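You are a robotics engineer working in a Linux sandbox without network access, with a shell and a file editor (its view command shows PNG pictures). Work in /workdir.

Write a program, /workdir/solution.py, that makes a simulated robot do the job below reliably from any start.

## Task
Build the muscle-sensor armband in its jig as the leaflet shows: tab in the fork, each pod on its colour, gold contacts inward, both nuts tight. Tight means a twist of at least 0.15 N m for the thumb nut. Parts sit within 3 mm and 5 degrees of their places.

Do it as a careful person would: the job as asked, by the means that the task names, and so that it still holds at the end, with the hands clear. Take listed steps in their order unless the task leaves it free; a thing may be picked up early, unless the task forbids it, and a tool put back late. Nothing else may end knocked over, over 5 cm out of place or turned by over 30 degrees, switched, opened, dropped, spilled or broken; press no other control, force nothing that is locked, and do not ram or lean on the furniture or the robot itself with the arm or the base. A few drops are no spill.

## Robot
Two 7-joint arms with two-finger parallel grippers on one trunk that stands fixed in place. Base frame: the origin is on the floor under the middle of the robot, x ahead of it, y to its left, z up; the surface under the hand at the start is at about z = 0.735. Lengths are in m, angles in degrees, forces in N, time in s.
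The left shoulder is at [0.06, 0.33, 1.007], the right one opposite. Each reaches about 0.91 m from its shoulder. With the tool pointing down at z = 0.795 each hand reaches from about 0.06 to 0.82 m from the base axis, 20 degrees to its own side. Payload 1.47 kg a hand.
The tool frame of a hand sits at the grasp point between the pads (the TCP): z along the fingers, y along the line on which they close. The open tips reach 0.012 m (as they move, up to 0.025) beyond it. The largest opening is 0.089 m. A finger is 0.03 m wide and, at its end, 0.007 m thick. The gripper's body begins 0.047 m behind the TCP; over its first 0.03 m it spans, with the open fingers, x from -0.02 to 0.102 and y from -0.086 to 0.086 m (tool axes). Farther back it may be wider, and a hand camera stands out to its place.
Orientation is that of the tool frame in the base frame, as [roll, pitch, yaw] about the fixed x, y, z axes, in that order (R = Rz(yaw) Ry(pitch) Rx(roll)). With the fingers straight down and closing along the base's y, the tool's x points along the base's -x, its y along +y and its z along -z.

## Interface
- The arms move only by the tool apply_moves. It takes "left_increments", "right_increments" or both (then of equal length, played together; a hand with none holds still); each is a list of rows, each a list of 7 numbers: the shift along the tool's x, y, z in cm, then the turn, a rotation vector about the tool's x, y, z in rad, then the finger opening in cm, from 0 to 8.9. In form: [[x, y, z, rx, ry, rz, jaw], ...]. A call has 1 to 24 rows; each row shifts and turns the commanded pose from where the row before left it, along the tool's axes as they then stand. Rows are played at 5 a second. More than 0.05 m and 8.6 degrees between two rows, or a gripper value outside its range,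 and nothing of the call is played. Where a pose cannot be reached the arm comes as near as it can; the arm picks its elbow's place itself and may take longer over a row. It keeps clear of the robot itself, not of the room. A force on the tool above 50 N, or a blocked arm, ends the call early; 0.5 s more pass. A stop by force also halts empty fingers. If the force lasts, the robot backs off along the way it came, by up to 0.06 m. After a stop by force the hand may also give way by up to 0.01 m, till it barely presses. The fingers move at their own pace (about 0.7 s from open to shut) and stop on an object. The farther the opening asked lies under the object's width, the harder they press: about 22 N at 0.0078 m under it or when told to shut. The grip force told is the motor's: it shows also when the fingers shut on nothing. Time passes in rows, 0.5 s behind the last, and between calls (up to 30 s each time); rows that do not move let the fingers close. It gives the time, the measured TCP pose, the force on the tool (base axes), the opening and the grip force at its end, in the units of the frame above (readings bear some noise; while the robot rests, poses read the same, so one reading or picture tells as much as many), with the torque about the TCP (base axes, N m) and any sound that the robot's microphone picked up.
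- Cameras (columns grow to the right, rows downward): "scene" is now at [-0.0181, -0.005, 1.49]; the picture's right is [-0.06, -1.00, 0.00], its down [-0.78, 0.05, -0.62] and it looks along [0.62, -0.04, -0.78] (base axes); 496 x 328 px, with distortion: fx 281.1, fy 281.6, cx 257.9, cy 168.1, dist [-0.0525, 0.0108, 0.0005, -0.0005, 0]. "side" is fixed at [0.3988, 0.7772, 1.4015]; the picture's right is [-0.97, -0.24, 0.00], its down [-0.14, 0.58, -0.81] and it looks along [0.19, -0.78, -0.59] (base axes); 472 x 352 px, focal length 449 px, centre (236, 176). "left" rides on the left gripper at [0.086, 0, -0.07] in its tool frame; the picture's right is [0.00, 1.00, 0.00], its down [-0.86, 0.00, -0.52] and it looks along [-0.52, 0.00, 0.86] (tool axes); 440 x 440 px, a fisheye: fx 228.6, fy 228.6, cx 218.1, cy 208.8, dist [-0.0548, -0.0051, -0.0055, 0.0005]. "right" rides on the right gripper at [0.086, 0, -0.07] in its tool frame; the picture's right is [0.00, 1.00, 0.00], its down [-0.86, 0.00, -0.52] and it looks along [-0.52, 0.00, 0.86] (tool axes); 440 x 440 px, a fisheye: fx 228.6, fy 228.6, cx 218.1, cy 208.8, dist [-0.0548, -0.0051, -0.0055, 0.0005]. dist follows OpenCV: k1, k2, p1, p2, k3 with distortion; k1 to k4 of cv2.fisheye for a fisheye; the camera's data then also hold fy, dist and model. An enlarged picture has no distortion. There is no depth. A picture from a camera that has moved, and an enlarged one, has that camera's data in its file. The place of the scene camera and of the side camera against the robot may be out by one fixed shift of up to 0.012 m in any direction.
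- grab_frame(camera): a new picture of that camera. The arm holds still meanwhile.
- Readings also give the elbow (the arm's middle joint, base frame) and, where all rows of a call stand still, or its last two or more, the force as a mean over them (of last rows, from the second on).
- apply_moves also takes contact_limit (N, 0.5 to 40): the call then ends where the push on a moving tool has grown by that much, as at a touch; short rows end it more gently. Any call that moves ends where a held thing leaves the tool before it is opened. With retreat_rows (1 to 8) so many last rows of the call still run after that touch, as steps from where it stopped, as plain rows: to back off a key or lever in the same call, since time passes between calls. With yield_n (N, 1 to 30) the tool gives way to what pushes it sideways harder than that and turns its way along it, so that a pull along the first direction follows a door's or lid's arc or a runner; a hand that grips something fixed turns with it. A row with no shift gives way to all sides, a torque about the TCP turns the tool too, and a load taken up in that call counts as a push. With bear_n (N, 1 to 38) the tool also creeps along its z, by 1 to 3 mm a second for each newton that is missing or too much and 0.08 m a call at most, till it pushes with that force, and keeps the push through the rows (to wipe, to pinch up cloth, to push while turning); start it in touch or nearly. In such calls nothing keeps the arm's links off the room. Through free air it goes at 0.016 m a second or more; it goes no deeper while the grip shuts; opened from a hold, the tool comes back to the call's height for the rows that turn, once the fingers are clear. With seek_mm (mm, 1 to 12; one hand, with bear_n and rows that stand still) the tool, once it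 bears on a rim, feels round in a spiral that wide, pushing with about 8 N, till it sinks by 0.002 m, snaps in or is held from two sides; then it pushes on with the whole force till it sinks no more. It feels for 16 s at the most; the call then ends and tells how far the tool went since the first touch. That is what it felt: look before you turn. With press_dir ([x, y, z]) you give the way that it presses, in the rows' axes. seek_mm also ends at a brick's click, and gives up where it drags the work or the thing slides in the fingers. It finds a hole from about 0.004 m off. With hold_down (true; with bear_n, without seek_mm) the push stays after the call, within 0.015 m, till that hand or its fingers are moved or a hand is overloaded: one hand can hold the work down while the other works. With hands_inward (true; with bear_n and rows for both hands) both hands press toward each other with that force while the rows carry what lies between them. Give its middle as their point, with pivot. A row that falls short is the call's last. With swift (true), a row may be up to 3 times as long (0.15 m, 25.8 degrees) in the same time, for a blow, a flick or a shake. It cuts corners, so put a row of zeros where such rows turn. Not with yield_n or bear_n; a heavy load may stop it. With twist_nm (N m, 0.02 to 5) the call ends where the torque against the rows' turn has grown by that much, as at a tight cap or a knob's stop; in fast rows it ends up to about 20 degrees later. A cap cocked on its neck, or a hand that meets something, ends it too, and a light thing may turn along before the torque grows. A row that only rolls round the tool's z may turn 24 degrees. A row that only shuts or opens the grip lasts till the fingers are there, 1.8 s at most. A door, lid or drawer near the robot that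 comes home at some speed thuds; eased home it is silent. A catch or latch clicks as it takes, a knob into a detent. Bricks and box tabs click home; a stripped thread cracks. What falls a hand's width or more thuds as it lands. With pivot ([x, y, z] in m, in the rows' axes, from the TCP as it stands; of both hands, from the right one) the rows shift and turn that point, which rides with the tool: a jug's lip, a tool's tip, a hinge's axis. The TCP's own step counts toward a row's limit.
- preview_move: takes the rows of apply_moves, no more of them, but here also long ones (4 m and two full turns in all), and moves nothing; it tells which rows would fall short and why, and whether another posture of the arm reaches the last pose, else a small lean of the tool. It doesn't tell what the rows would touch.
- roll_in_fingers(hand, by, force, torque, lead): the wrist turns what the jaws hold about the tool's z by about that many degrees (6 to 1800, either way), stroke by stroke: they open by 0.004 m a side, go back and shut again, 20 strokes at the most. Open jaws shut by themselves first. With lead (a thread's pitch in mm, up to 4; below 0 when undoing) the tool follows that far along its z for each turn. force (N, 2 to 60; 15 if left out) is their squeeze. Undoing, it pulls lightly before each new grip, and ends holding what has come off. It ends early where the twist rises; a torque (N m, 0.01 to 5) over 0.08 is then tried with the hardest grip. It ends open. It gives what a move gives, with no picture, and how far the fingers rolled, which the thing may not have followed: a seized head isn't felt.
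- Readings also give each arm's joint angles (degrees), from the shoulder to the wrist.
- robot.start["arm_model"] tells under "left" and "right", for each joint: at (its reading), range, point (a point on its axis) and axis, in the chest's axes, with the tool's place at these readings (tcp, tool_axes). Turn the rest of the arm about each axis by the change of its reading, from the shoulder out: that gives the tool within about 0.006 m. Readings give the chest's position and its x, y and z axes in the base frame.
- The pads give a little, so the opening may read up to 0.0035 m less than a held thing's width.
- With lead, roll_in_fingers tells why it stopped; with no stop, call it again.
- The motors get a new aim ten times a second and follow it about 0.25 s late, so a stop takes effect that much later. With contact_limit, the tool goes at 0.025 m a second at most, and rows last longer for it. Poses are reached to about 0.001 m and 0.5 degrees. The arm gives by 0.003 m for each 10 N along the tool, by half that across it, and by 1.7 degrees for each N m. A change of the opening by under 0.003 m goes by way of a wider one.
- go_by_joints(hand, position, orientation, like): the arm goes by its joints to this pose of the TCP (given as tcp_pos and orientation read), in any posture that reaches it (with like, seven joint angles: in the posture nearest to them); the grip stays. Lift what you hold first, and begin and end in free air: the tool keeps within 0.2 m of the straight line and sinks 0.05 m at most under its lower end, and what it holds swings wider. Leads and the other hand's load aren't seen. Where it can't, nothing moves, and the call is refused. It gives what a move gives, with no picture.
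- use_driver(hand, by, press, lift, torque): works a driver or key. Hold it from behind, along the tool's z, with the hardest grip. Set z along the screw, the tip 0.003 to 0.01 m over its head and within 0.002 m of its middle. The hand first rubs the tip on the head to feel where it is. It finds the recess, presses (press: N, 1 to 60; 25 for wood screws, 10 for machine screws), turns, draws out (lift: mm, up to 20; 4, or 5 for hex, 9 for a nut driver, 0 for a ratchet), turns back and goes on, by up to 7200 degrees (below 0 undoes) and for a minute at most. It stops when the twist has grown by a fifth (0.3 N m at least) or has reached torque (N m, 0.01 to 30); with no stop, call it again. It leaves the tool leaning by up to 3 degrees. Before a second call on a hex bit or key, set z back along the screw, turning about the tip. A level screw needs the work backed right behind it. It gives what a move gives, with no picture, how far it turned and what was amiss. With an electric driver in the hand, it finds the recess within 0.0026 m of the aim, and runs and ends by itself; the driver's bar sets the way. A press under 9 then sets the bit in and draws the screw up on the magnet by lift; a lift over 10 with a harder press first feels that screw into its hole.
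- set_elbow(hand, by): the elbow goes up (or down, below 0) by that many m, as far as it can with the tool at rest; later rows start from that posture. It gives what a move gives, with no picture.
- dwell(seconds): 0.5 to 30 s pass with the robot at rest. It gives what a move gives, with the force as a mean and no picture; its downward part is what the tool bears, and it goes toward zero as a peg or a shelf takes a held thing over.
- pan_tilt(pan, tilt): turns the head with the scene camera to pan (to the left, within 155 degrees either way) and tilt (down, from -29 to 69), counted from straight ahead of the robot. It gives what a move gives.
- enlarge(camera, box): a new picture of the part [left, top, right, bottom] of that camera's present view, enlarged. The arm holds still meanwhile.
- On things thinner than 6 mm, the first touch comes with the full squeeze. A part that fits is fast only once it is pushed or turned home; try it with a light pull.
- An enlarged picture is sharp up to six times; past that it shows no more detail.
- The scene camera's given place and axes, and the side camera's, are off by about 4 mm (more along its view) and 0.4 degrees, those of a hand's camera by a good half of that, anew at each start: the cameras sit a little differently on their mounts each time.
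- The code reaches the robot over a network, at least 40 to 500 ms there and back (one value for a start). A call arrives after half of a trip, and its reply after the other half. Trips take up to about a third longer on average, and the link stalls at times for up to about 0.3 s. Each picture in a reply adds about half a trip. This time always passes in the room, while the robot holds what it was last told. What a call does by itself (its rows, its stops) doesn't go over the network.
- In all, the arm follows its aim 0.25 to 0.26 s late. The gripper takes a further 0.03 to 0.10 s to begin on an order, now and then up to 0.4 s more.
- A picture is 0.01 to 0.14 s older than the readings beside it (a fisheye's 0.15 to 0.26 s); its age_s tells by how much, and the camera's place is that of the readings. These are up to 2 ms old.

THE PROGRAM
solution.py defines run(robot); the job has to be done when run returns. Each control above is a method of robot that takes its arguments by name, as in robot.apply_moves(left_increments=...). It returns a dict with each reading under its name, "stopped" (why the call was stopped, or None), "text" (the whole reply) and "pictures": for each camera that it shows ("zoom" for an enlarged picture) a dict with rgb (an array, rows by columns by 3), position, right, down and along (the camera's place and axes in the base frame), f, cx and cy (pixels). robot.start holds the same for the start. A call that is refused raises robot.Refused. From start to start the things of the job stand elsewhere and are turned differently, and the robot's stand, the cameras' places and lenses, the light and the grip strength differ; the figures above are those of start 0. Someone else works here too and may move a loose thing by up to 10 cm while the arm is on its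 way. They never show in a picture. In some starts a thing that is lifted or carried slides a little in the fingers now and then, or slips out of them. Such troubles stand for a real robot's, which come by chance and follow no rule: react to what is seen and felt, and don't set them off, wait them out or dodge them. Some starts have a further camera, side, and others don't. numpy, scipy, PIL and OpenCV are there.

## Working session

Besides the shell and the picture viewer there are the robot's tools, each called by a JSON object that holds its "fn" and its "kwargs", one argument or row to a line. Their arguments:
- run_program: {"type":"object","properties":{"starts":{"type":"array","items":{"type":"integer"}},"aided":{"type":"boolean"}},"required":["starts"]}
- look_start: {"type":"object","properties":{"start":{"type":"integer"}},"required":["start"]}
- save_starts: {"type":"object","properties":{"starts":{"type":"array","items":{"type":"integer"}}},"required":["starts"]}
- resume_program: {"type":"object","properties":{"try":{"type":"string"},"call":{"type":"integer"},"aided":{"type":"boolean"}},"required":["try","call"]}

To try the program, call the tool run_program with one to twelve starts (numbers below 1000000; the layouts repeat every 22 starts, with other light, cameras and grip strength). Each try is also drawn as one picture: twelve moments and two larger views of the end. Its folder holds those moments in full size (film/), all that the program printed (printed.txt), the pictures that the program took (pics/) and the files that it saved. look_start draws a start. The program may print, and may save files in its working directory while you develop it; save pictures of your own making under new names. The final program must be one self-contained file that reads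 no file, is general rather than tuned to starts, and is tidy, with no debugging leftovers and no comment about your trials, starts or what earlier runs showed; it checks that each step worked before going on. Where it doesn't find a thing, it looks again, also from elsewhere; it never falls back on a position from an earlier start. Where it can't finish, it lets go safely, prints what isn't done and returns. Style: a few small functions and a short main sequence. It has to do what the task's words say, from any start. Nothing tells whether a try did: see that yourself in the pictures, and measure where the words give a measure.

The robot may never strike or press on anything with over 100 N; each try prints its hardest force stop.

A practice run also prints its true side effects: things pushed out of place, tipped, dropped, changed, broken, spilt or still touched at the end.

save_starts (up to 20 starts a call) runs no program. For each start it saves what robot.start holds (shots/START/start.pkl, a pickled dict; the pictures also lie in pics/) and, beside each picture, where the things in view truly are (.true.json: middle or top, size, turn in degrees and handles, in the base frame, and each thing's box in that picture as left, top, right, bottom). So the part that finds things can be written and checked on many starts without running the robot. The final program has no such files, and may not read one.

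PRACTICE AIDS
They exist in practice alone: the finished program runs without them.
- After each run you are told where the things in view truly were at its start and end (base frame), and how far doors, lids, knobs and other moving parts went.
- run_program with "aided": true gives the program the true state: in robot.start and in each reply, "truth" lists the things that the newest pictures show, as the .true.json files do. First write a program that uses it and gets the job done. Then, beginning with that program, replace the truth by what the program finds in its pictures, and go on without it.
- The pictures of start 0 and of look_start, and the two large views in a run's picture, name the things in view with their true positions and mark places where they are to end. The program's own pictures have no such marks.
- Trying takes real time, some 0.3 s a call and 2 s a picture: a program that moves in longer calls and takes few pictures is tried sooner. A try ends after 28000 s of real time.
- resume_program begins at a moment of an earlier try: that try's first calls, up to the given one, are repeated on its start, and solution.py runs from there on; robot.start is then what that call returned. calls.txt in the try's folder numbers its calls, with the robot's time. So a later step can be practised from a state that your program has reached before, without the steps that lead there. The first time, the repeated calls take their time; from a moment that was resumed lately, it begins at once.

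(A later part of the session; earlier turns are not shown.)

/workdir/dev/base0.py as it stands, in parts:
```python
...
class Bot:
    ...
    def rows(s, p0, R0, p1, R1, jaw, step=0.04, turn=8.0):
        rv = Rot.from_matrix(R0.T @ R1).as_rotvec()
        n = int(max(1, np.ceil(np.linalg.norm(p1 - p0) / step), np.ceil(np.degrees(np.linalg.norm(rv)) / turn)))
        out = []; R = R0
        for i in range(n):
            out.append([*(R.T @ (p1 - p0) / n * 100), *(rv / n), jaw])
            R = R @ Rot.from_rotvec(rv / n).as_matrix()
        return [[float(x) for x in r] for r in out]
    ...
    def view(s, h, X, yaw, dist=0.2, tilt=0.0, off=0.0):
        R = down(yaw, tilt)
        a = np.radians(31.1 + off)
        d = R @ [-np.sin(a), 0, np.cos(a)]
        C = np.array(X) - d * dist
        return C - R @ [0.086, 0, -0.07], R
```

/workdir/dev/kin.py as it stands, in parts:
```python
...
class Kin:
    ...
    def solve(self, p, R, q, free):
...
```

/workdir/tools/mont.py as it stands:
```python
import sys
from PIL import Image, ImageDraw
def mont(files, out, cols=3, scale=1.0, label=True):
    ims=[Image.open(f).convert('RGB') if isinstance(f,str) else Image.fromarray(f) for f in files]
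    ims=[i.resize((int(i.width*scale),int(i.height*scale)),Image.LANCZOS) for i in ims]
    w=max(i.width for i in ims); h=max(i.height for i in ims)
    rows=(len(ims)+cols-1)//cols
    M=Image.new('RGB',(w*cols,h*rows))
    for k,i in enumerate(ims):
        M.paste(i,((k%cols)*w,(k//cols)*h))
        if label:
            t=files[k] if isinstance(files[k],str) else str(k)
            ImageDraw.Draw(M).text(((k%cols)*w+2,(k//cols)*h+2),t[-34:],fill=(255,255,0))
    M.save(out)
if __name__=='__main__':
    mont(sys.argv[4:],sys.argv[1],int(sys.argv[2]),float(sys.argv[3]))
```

View /workdir/v/a.png

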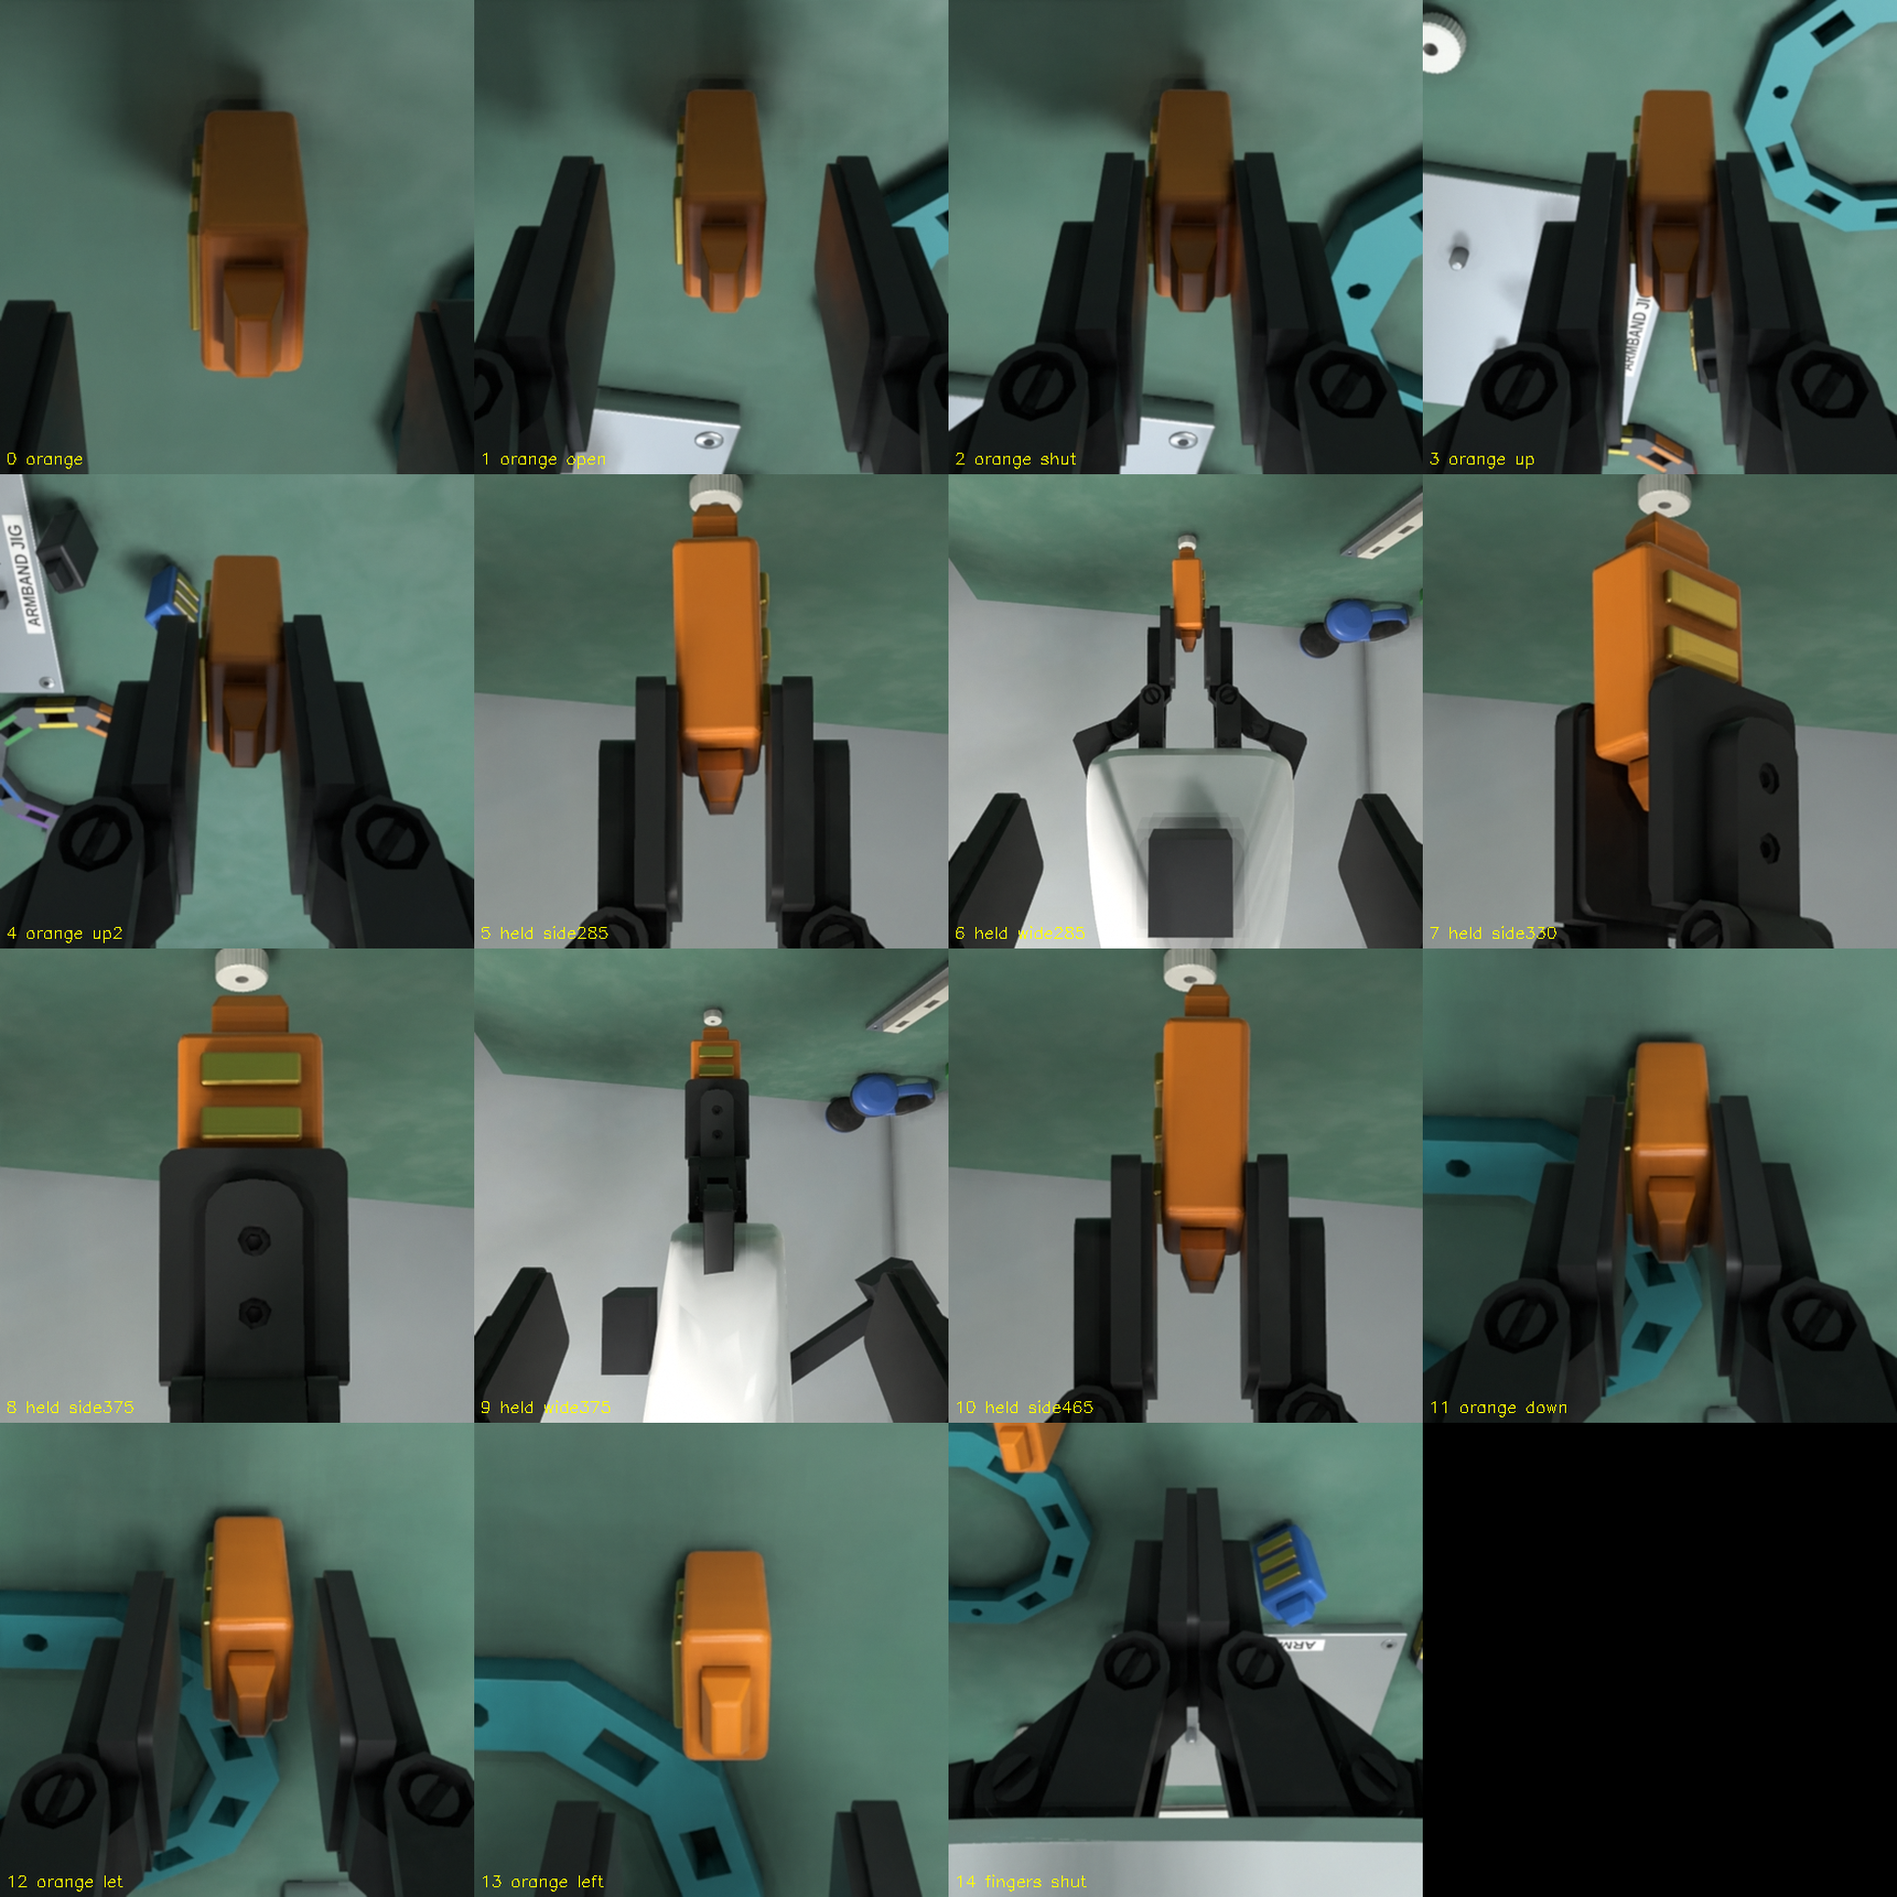

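```bash
cd /workdir; cat > tools/rect.py <<'EOF'
import pickle,sys,numpy as np,cv2
sys.path.insert(0,'/workdir/tools')
from mont import mont
def rect(pic,O,U,V,half,n=900,grid=10):
    g=np.linspace(-half,half,n); X,Y=np.meshgrid(g,-g)
    P=np.array(O)+X[...,None]*np.array(U)+Y[...,None]*np.array(V)
    A=np.array([pic['right'],pic['down'],pic['along']]); d=(P-pic['position'])@A.T
    u=(pic['cx']+pic['f']*d[...,0]/d[...,2]).astype('f4'); v=(pic['cy']+pic['f']*d[...,1]/d[...,2]).astype('f4')
    im=cv2.remap(pic['rgb'],u,v,cv2.INTER_CUBIC)
    im=(255*(im/255.)**0.7).astype('u1'); ov=im.copy()
    for k in range(-int(half*1000//grid),int(half*1000//grid)+1):
        x=int(round((k*grid/1000+half)/(2*half)*(n-1)))
        cv2.line(ov,(x,0),(x,n),(255,255,0),1); cv2.line(ov,(0,x),(n,x),(255,255,0),1)
    im=cv2.addWeighted(im,0.75,ov,0.25,0)
    for k in range(-int(half*1000//grid),int(half*1000//grid)+1):
        x=int(round((k*grid/1000+half)/(2*half)*(n-1)))
        cv2.putText(im,str(k*grid),(x-8,12),0,0.4,(255,255,0)); cv2.putText(im,str(-k*grid),(0,x+4),0,0.4,(255,255,0))
    return im
if __name__=='__main__':
    L=pickle.load(open('runs/004_start0/log.pkl','rb')); M=pickle.load(open('runs/005_start0/log.pkl','rb'))
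    c,s=np.cos(np.radians(164)),np.sin(np.radians(164))
    ims=[rect(L[18]['pic'],[0.562-0.008*s,0.164+0.008*c,0.745],[c,s,0],[-s,c,0],0.09)]
    ims.append(rect(L[12]['pic'],[0.655,-0.005,0.743],[0,-1,0],[1,0,0],0.1))
    c,s=np.cos(np.radians(15)),np.sin(np.radians(15))
    ims.append(rect(M[8]['pic'],[0.4505,-0.0995,0.9177],[c,s,0],[0,0,1],0.035,grid=5))
    ims.append(rect(M[10]['pic'],[0.4505,-0.0995,0.9177],[c,s,0],[0,0,1],0.035,grid=5))
    mont(ims,'v/a.png',2,1,False)
EOF
python3 tools/rect.py
```

```text
(no output)
```

View /workdir/v/a.png

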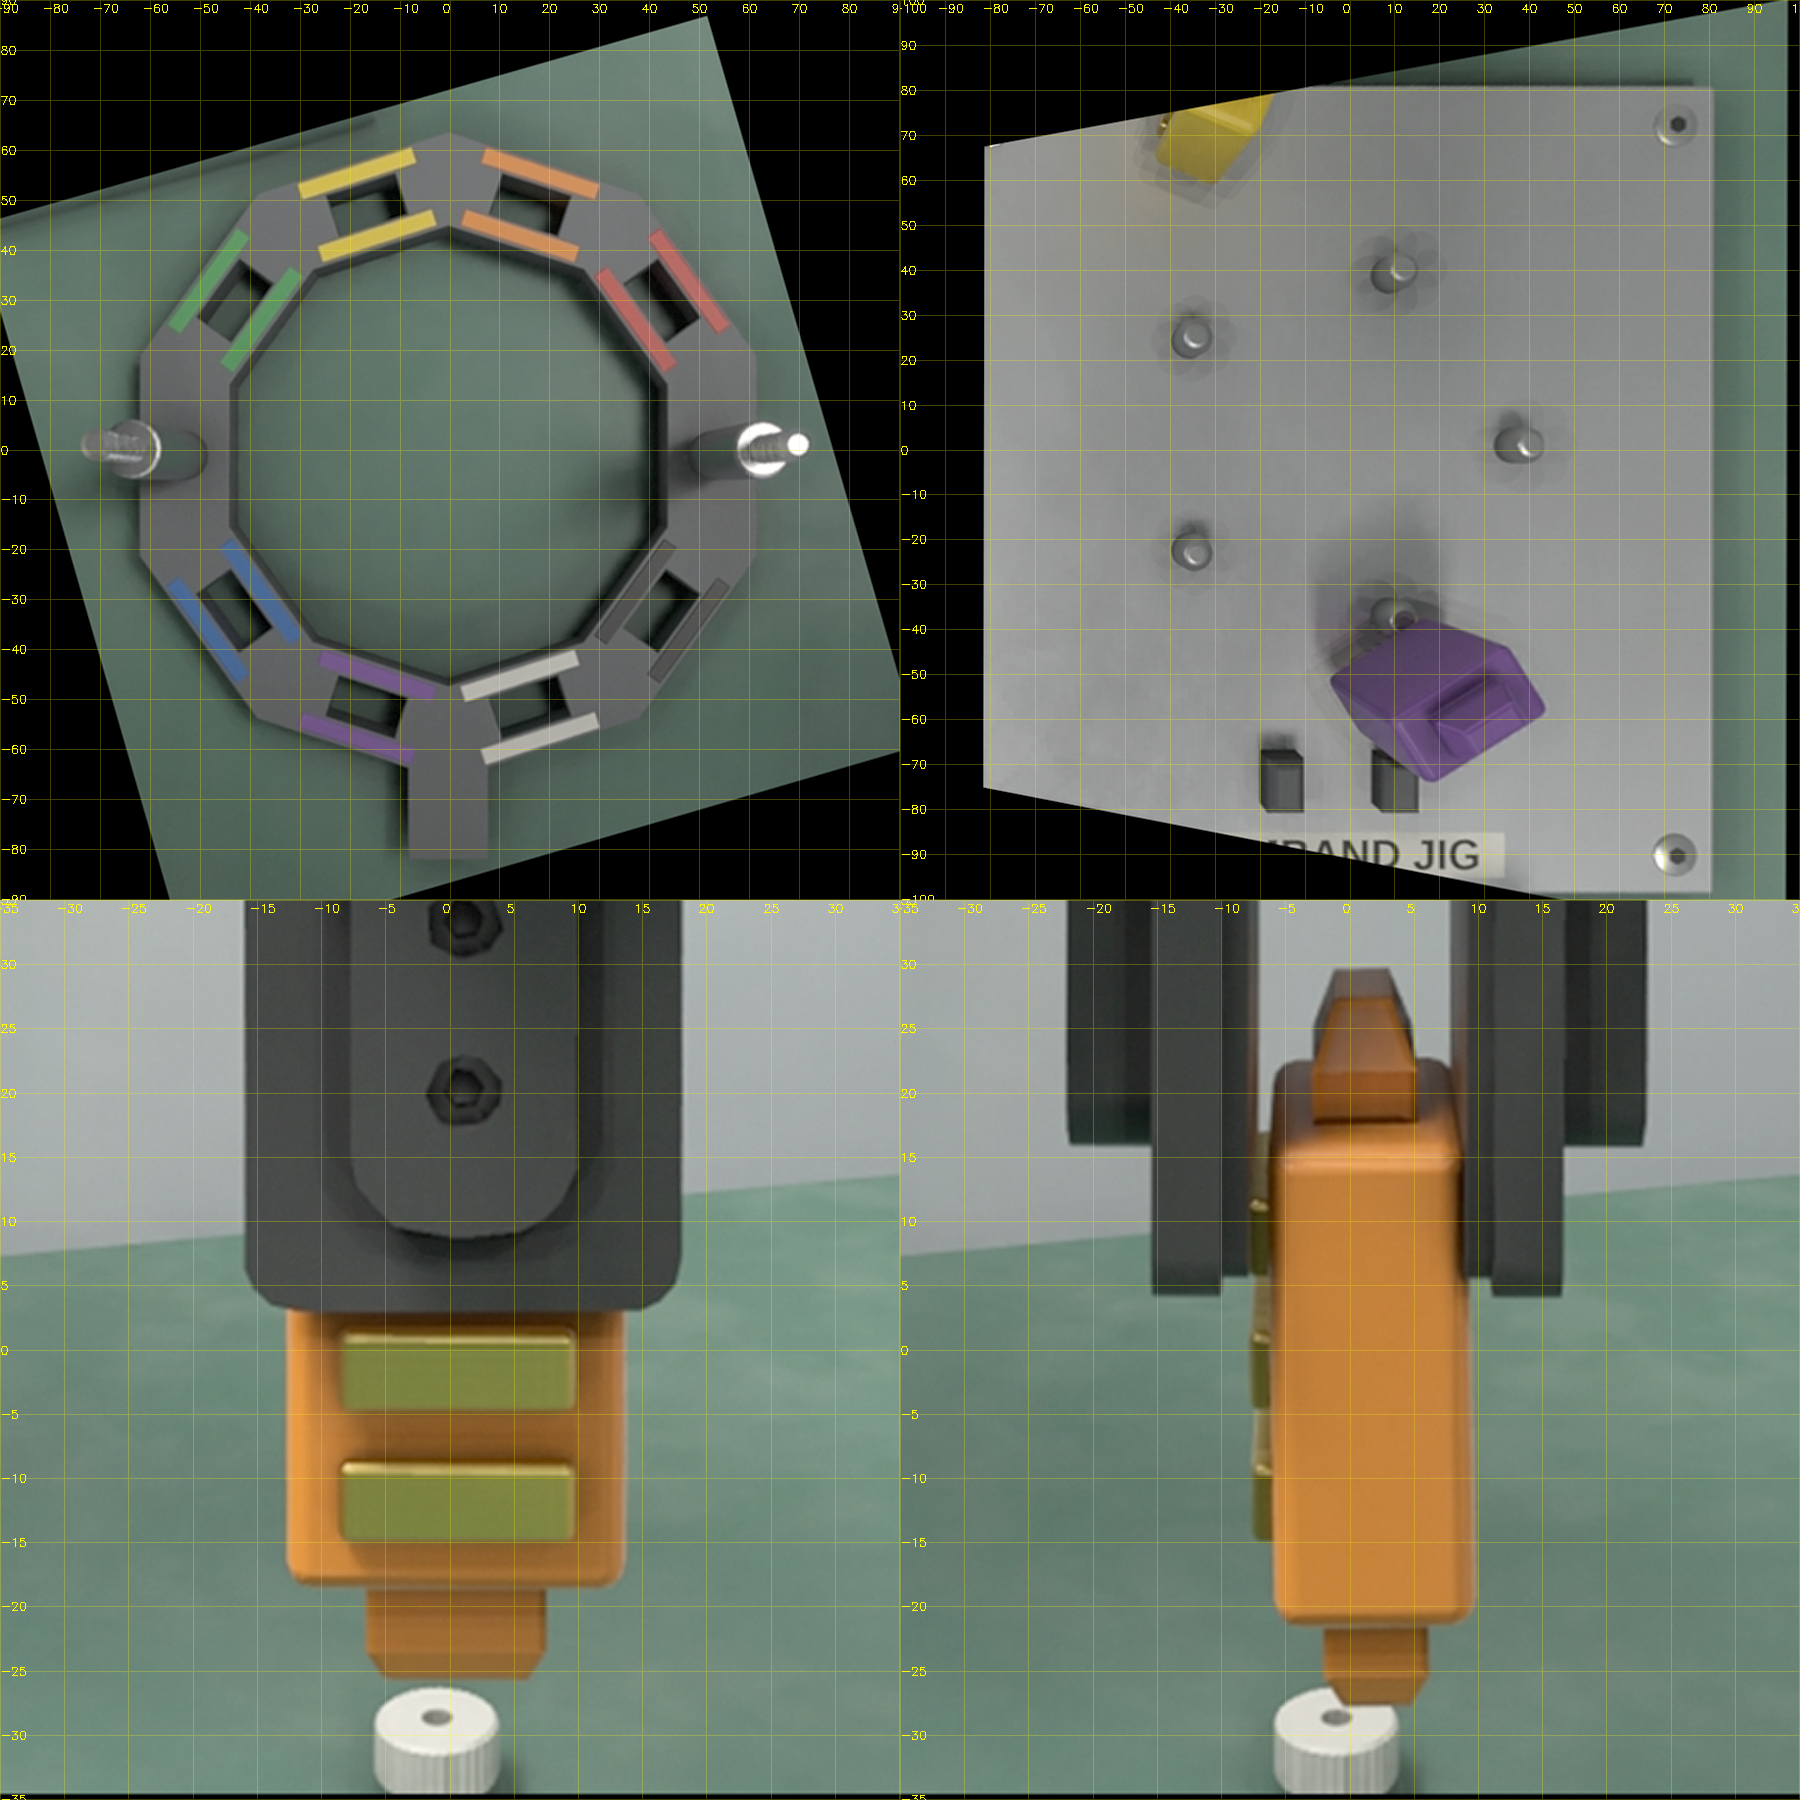

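```bash
cd /workdir; cat > dev/vis0.py <<'EOF'
import numpy as np, cv2
from scipy.spatial.transform import Rotation as Rot
UP = np.array([0., 0, 1])
def turn(v):
    return cv2.Rodrigues(np.asarray(v, float))[0]
def unit(v):
    return v / (np.linalg.norm(v, axis=-1, keepdims=True) + 1e-12)
def pose(p=(0,0,0), R=np.eye(3)):
    T=np.eye(4); T[:3,:3]=R; T[:3,3]=p; return T
def spin(deg): return turn([0,0,np.radians(deg)])
def carry(T,P): return P@T[:3,:3].T+T[:3,3]
def nudge(T,d): return T@pose(d[:3],turn(d[3:]))

def rect(w, d, z, x=0, y=0, r=0):
    if not r:
        return np.array([[x+w/2,y-d/2,z],[x+w/2,y+d/2,z],[x-w/2,y+d/2,z],[x-w/2,y-d/2,z]],float)
    a=np.radians(np.arange(16)//4*90+np.arange(16)%4*30-90)
    return np.repeat(rect(w-2*r,d-2*r,z,x,y),4,0)+r*np.c_[np.cos(a),np.sin(a),0*a]
def disc(r, z, x=0, y=0, n=20, phase=0):
    a=np.radians(np.arange(n)*360/n+phase)
    return np.c_[x+r*np.cos(a),y+r*np.sin(a),z+0*a]

class Shape:
    def __init__(s, pitch=1.5):
        s.pitch=pitch; s.rows=[]; s.solids=[]; s.tags=[]; s.fixed=None; s.k=0
    def edge(s,a,b,n1,n2,crease,tag=''):
        n=max(1,int(round(np.linalg.norm(b-a)/s.pitch)))
        if s.fixed is not None: n=s.fixed[s.k]
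        s.k+=1; s.counts=getattr(s,'counts',[])+[n]
        for t in (np.arange(n)+0.5)/n:
            s.rows.append(np.r_[(a+t*(b-a))/1000,unit(b-a),n1,n2,crease]); s.tags.append(tag)
    def outline(s,P,normal=UP,tag='',closed=True):
        for a,b in list(zip(P,np.roll(P,-1,0)))[:None if closed else -1]: s.edge(a,b,normal,normal,1,tag)
    def loft(s,levels,hides=True,tag=''):
        V=np.array(levels); W=np.roll(V,-1,1)
        N=unit(np.cross(W[:-1]-V[:-1]+W[1:]-V[1:],V[1:]-V[:-1]))
        M=np.concatenate([np.broadcast_to(-UP,N[:1].shape),N,np.broadcast_to(UP,N[:1].shape)])
        for i in range(len(V)):
            for k in range(V.shape[1]):
                s.edge(V[i,k],W[i,k],M[i,k],M[i+1,k],M[i,k]@M[i+1,k]<0.6,tag)
                if i<len(N): s.edge(V[i,k],V[i+1,k],N[i,k-1],N[i,k],N[i,k-1]@N[i,k]<0.6,tag)
        if hides:
            n=np.r_[N.reshape(-1,3),[-UP,UP]]; p=np.r_[V[:-1].reshape(-1,3),V[[0,-1],0]]
            s.solids.append(np.c_[n,(n*p).sum(1)/1000])
    def done(s):
        r=np.array(s.rows); s.P,s.D,s.N1,s.N2,s.crease=r[:,:3],r[:,3:6],r[:,6:9],r[:,9:12],r[:,12]>0; s.tags=np.array(s.tags)
        return s
    def seen(s,eye):
        ray=eye-s.P
        a,b=(s.N1*ray).sum(1)>0,(s.N2*ray).sum(1)>0
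        i=np.flatnonzero((a!=b)|(a&b&s.crease))
        return i[~hidden(s.P[i],eye,s.solids)]
def hidden(P,eye,solids,shrink=1e-4):
    out=np.zeros(len(P),bool)
    for S in solids:
        a=P@S[:,:3].T-S[:,3]+shrink; b=eye@S[:,:3].T-S[:,3]+shrink
        t=a/np.where(a==b,1e-12,a-b)
        lo=np.where(a>b,t,0).max(1); hi=np.where(a>b,1,t).min(1)
        out|=np.maximum(lo,0)<np.minimum(hi,1)
    return out

class View:
    def __init__(s,pic):
        U,_,Vt=np.linalg.svd(np.array([pic['right'],pic['down'],pic['along']]).T)
        s.told=pose(pic['position'],U@Vt); s.T=s.told
        s.f,s.c,s.rgb=pic['f'],np.array([pic['cx'],pic['cy']]),pic['rgb']
        s.tone=np.sqrt(s.rgb.astype('f4')+8); s.cache={}
    def blurred(s,sig):
        if sig not in s.cache: s.cache[sig]=cv2.GaussianBlur(s.tone,(0,0),sig)
        return s.cache[sig]
    def project(s,P,T=None):
        T=s.T if T is None else T
        d=(P-T[:3,3])@T[:3,:3]
        return s.c+s.f*d[...,:2]/np.maximum(d[...,2:],1e-3)
def sample(img,uv):
    uv=uv.astype('f4'); return cv2.remap(img,uv[...,0],uv[...,1],cv2.INTER_LINEAR,borderMode=cv2.BORDER_REPLICATE)
def match(view,shape,T,reach,sig,blockers=()):
    i=shape.seen(carry(np.linalg.inv(T),view.T[:3,3]))
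    P=carry(T,shape.P[i]); uv=view.project(P)
    t=view.project(P+0.001*shape.D[i]@T[:3,:3].T)-uv
    h,w=view.rgb.shape[:2]
    ok=(uv>3).all(1)&(uv<[w-4,h-4]).all(1)&~hidden(P,view.T[:3,3],blockers)
    i,uv,t=i[ok],uv[ok],unit(t[ok]); n=t[:,::-1]*[1,-1]
    if not len(i): return i,uv,n,np.zeros(0)
    k=np.arange(-reach-1,reach+2,1.0)
    line=uv[:,None]+k[None,:,None]*n[:,None]
    prof=sum(sample(view.blurred(sig),line+a*t[:,None]) for a in (-1.5,0,1.5))/3
    g=np.linalg.norm(prof[:,2:]-prof[:,:-2],axis=2)*max(sig,1.2); k=k[1:-1]
    peak=np.zeros_like(g); peak[:,1:-1]=np.where((g[:,1:-1]>=g[:,:-2])&(g[:,1:-1]>g[:,2:]),g[:,1:-1],0)
    j=np.clip((np.sqrt(peak)*np.exp(-(k/reach)**2)).argmax(1),1,len(k)-2); r=np.arange(len(j))
    a,b,c=g[r,j-1],g[r,j],g[r,j+1]
    off=k[j]+np.clip(0.5*(a-c)/np.minimum(a-2*b+c,-1e-6),-1,1)
    return i,uv+off[:,None]*n,n,np.clip(peak[r,j]/0.8,0,1)
EOF
cat > tools/geom.py <<'EOF'
import pickle,sys
sys.path.insert(0,'/workdir/tools')
from mont import mont
exec(open('/workdir/dev/vis0.py').read())
np.set_printoptions(suppress=True,precision=3,linewidth=170)
def pod(g,s):
    r=g['r']; W,D=g['W'],g['D']; z0,z1=g['z0'],g['z1']
    s.loft([rect(W-2*r*(1-np.sin(a)),D-2*r*(1-np.sin(a)),z,r=max(r*np.sin(a),0.05)) for a,z in [(a,z0+r-r*np.cos(a)) for a in np.radians([0,30,60,90])]+[(a,z1-r+r*np.cos(a)) for a in np.radians([90,60,30,0])]],tag='body')
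    s.loft([rect(g['tw']-2*g['bc'],g['td']-2*g['bc'],0),rect(g['tw'],g['td'],g['bz']),rect(g['tw'],g['td'],z0+0.5)],tag='foot')
    s.loft([rect(g['tw'],g['td'],z1),rect(g['tw'],g['td'],g['tz']),rect(g['tw']-2*g['tc'],g['td']-2*g['tc'],g['H'])],tag='head')
    for k in (-1,0,1):
        z=g['cz']+k*g['cp']
        s.loft([rect(g['cw'],g['ct'],z+e*g['ch']/2,y=-D/2-g['ct']/2) for e in (-1,1)],tag='gold')
POD=dict(W=26,D=15,r=1.8,z0=8,z1=44,tw=14,td=8,bc=1.5,bz=2.5,tz=48,tc=2,H=54,cz=25,cp=10.3,cw=18,ct=2,ch=6)
def band(g,s,slots=True):
    c=np.cos(np.radians(18))
    s.loft([disc(g['out']/c,z,n=10,phase=18) for z in (0,g['h'])],hides=False,tag='out')
    I=disc(g['in']/c,g['h'],n=10,phase=18); s.outline(I,tag='in')
def ring(g,s):
    band(g,s)
    for a in (36,72,108,144,216,252,288,324):
        for y in (g['s1'],g['s2']): s.outline(rect(g['sw'],g['sl'],g['h']+0.2,x=y)@spin(a).T,tag='strip')
        for e in (-1,1): s.outline(np.array([[g['R']-3.5,e*g['slot']/2,g['h']],[g['R']+3.5,e*g['slot']/2,g['h']]])@spin(a).T,closed=False,tag='slot')
    s.loft([rect(g['tabw'],g['tabl']-64,z,y=-(g['tabl']+64)/2) for z in (0,g['h'])],tag='tab')
    for x in (-g['R'],g['R']):
        s.loft([disc(g['sr'],z,x) for z in (g['h'],g['sz'])],tag='sleeve')
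        s.loft([disc(g['tr'],z,x) for z in (g['sz'],g['tz']-1)]+[disc(g['tr']-1,g['tz'],x)],tag='thread')
RING={'out':62,'in':44,'h':10,'s1':46.8,'s2':59.2,'sw':3.4,'sl':24,'R':53,'slot':14.6,'tabw':16,'tabl':81,'sr':4.7,'sz':46,'tr':2.5,'tz':65}
def top(g,s):
    band(g,s)
    for a in (36,72,108,144,216,252,288,324): s.outline(rect(g['sd'],g['slot'],g['h'],x=g['R'])@spin(a).T,tag='slot')
    for x in (-g['R'],g['R']): s.outline(disc(g['hr'],g['h'],x,n=8),tag='hole')
TOP={'out':62,'in':44,'h':10,'R':53,'slot':15,'sd':9,'hr':3}
def jig(g,s):
    s.loft([rect(g['W'],g['y1']-g['y0'],z,y=(g['y0']+g['y1'])/2) for z in (0,g['h'])],tag='plate')
    for a in np.radians([0,72,144,216,288]):
        x,y=g['pR']*np.cos(a),g['pR']*np.sin(a)
        s.loft([disc(g['pr'],8,x,y),disc(g['pr'],g['pz'],x,y),disc(g['pr2'],g['pz2'],x,y)],tag='pin')
    for e in (-1,1):
        s.loft([rect(g['fw'],g['fl'],z,e*g['fx'],g['fy']) for z in (8,g['fz'])]+[rect(g['fw']-2*g['fc'],g['fl']-2*g['fc'],g['fz2'],e*g['fx'],g['fy'])],tag='fork')
    s.outline(rect(g['lw'],g['lh'],8.2,y=g['ly']),tag='label')
    for x in (-1,1):
        for y in (g['y0']+g['si'],g['y1']-g['si']): s.outline(disc(g['hex'],g['hz'],x*(g['W']/2-g['si']),y,n=12),tag='hex')
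JIG=dict(W=170,y0=-100,y1=80,h=8,pR=39.7,pr=4,pz=15,pr2=2,pz2=19,fw=8,fl=13,fx=12.5,fy=-74.5,fz=15,fc=2,fz2=18,lw=76,lh=10,ly=-91,si=8,hex=1.7,hz=10)
def nut(g,s):
    s.loft([disc(g['cr'],z) for z in (0,g['z0'])],tag='collar')
    s.loft([disc(g['R'],g['z0']),disc(g['R'],g['H']-0.6),disc(g['R']-0.6,g['H'])],tag='body')
    s.outline(disc(g['hr'],g['H']),tag='hole')
NUT=dict(cr=7,z0=4,R=10.7,H=14,hr=2.6)
def build(fn,g,counts=None):
    s=Shape(); s.fixed=counts; fn(g,s); return s.done()
def draw(v,shape,T,scale=2,m=None):
    im=cv2.resize((255*(v.rgb/255.)**0.8).astype('u1'),None,fx=scale,fy=scale,interpolation=cv2.INTER_CUBIC)
    i=shape.seen(carry(np.linalg.inv(T),v.T[:3,3]))
    for u in v.project(carry(T,shape.P[i])): cv2.circle(im,tuple(np.round(((u+0.5)*scale-0.5)).astype(int)),1,(255,0,255),-1)
    return im
def bundle(objs,obs,mounts,geo,free,sched=((14,3),(10,2),(6,1.5),(4,1),(3,1),(3,1)),fixmount=False):
    """objs: name->(kind,T,dofs); obs: (view,hand,objname,frameT); geo: kind->(fn,g); free: kind->names"""
    for reach,sig in sched:
        shapes={k:build(*geo[k]) for k in geo}
        dP={k:{n:(build(geo[k][0],{**geo[k][1],n:geo[k][1][n]+0.01},shapes[k].counts).P-shapes[k].P)*100 for n in free.get(k,[])} for k in geo}
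        idx={};N=0
        for o in objs: idx[o]=N;N+=6
        for h in mounts: idx[h]=N;N+=6
        for k in free:
            for n in free[k]: idx[k,n]=N;N+=1
        Js=[];rs=[];ws=[]
        for v,h,o,F in obs:
            k,T,dofs=objs[o]; v.T=v.told@mounts[h]; sh=shapes[k]
            i,uv,n,w=match(v,sh,F@T,reach,sig)
            if not len(i): continue
            f=lambda T,M,P: ((v.project(carry(F@T,P),v.told@M)-uv)*n).sum(1)
            r=f(T,mounts[h],sh.P[i]); J=np.zeros((len(i),N))
            for a in range(6):
                d=np.eye(6)[a]*1e-5
                if a in dofs: J[:,idx[o]+a]=(f(nudge(T,d),mounts[h],sh.P[i])-r)/1e-5
                if not fixmount: J[:,idx[h]+a]=(f(T,nudge(mounts[h],d),sh.P[i])-r)/1e-5
            for nm in free.get(k,[]): J[:,idx[k,nm]]=(f(T,mounts[h],sh.P[i]+0.01*dP[k][nm][i])-r)/1e-5
            Js.append(J);rs.append(r);ws.append(w)
        J,r,w=np.concatenate(Js),np.concatenate(rs),np.concatenate(ws); x=np.zeros(N)
        for it in range(8):
            e=r+J@x; W=w/(1+(e/(reach/4))**2)**2
            x=-np.linalg.solve(J.T@(J*W[:,None])+np.eye(N)*1e5,J.T@(W*r))
        print(reach,'n',len(r),'median',np.median(np.abs(e[w>0.5])).round(3),'inl',(w*(abs(e)<1)).mean().round(2))
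        for o in objs: objs[o]=(objs[o][0],nudge(objs[o][1],x[idx[o]:idx[o]+6]),objs[o][2])
        for h in mounts: mounts[h]=nudge(mounts[h],x[idx[h]:idx[h]+6])
        for k in free:
            for n in free[k]: geo[k][1][n]+=x[idx[k,n]]*1000
    for o in objs: print(o,objs[o][1][:3,3]*1000,Rot.from_matrix(objs[o][1][:3,:3]).as_euler('xyz',degrees=True))
    for h in mounts: print(h,mounts[h][:3,3]*1000,Rot.from_matrix(mounts[h][:3,:3]).as_rotvec(degrees=True))
    for k in free: print(k,{n:round(float(geo[k][1][n]),2) for n in free[k]})
    for v,h,o,F in obs: v.T=v.told@mounts[h]
if __name__=='__main__':
    L=pickle.load(open('runs/004_start0/log.pkl','rb')); M=pickle.load(open('runs/005_start0/log.pkl','rb'))
    I=np.eye(4); V=[View(e['pic']) for e in L]
    geo=dict(pod=(pod,POD),ring=(ring,RING),jig=(jig,JIG))
    objs=dict(ring=('ring',pose([0.562-0.008*np.sin(np.radians(164)),0.164+0.008*np.cos(np.radians(164)),0.735],spin(164)),[0,1,5]),
              jig=('jig',pose([0.656,-0.001,0.735],spin(-90)),[0,1,5]), purple=('pod',pose([0.6058,-0.0105,0.743],spin(122+180)),[0,1,5]))
    obs=[(V[i],'left','jig',I) for i in range(0,14,2)]+[(V[i],'left','ring',I) for i in range(14,22)]+[(V[i],'left','purple',I) for i in range(1,14,2)]
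    mounts=dict(left=I.copy())
    bundle(objs,obs,mounts,geo,{})
    bundle(objs,obs,mounts,geo,dict(ring=[k for k in RING if k not in('h',)],jig=[k for k in JIG if k!='h']),sched=((8,1.5),(6,1.5),(5,1),(4,1),(3,1),(3,1),(3,1)))
    pickle.dump((objs,mounts,RING,JIG),open('v/g1.pkl','wb'))
    sh={k:build(*geo[k]) for k in geo}
    mont([draw(V[i],sh[objs[o][0]],objs[o][1]) for i,o in ((0,'jig'),(8,'jig'),(19,'ring'),(7,'purple'))],'v/a.png',2,1,False)
EOF
time python3 tools/geom.py
```

```text
14 n 16358 median 1.283 inl 0.4
10 n 16430 median 0.999 inl 0.49
6 n 16423 median 0.884 inl 0.53
4 n 16424 median 0.788 inl 0.55
3 n 16420 median 0.693 inl 0.55
3 n 16418 median 0.69 inl 0.55
ring [559.924 156.461 735.   ] [  0.      0.    164.024]
jig [654.955  -0.124 735.   ] [  0.      0.    -89.973]
purple [606.189 -10.101 743.   ] [  0.      0.    -57.454]
left [-0.101 -0.108 -0.753] [ 0.127 -0.193 -0.101]
8 n 16419 median 0.585 inl 0.66
6 n 16501 median 0.539 inl 0.69
5 n 16092 median 0.49 inl 0.71
4 n 15653 median 0.446 inl 0.72
3 n 15777 median 0.41 inl 0.72
3 n 15766 median 0.405 inl 0.72
3 n 15766 median 0.405 inl 0.72
ring [559.879 156.467 735.   ] [  0.      0.    163.971]
jig [655.018  -0.105 735.   ] [  0.      0.    -90.058]
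purple [606.427 -10.015 743.   ] [  0.      0.    -57.972]
left [-0.004 -0.18   0.054] [ 0.148 -0.228 -0.022]
ring {'out': 61.72, 'in': 43.95, 's1': 46.06, 's2': 59.24, 'sw': 4.06, 'sl': 24.03, 'R': 52.81, 'slot': 14.52, 'tabw': 15.87, 'tabl': 80.69, 'sr': 4.93, 'sz': 46.45, 'tr': 2.39, 'tz': 64.24}
jig {'W': 168.8, 'y0': -99.48, 'y1': 79.57, 'pR': 39.51, 'pr': 3.98, 'pz': 15.34, 'pr2': 2.24, 'pz2': 16.71, 'fw': 7.73, 'fl': 11.65, 'fx': 12.32, 'fy': -73.35, 'fz': 14.82, 'fc': 1.18, 'fz2': 18.57, 'lw': 76.09, 'lh': 6.38, 'ly': -91.0, 'si': 8.8, 'hex': 1.61, 'hz': 9.57}
real	0m35.227s
user	0m36.373s
sys	0m0.797s
```

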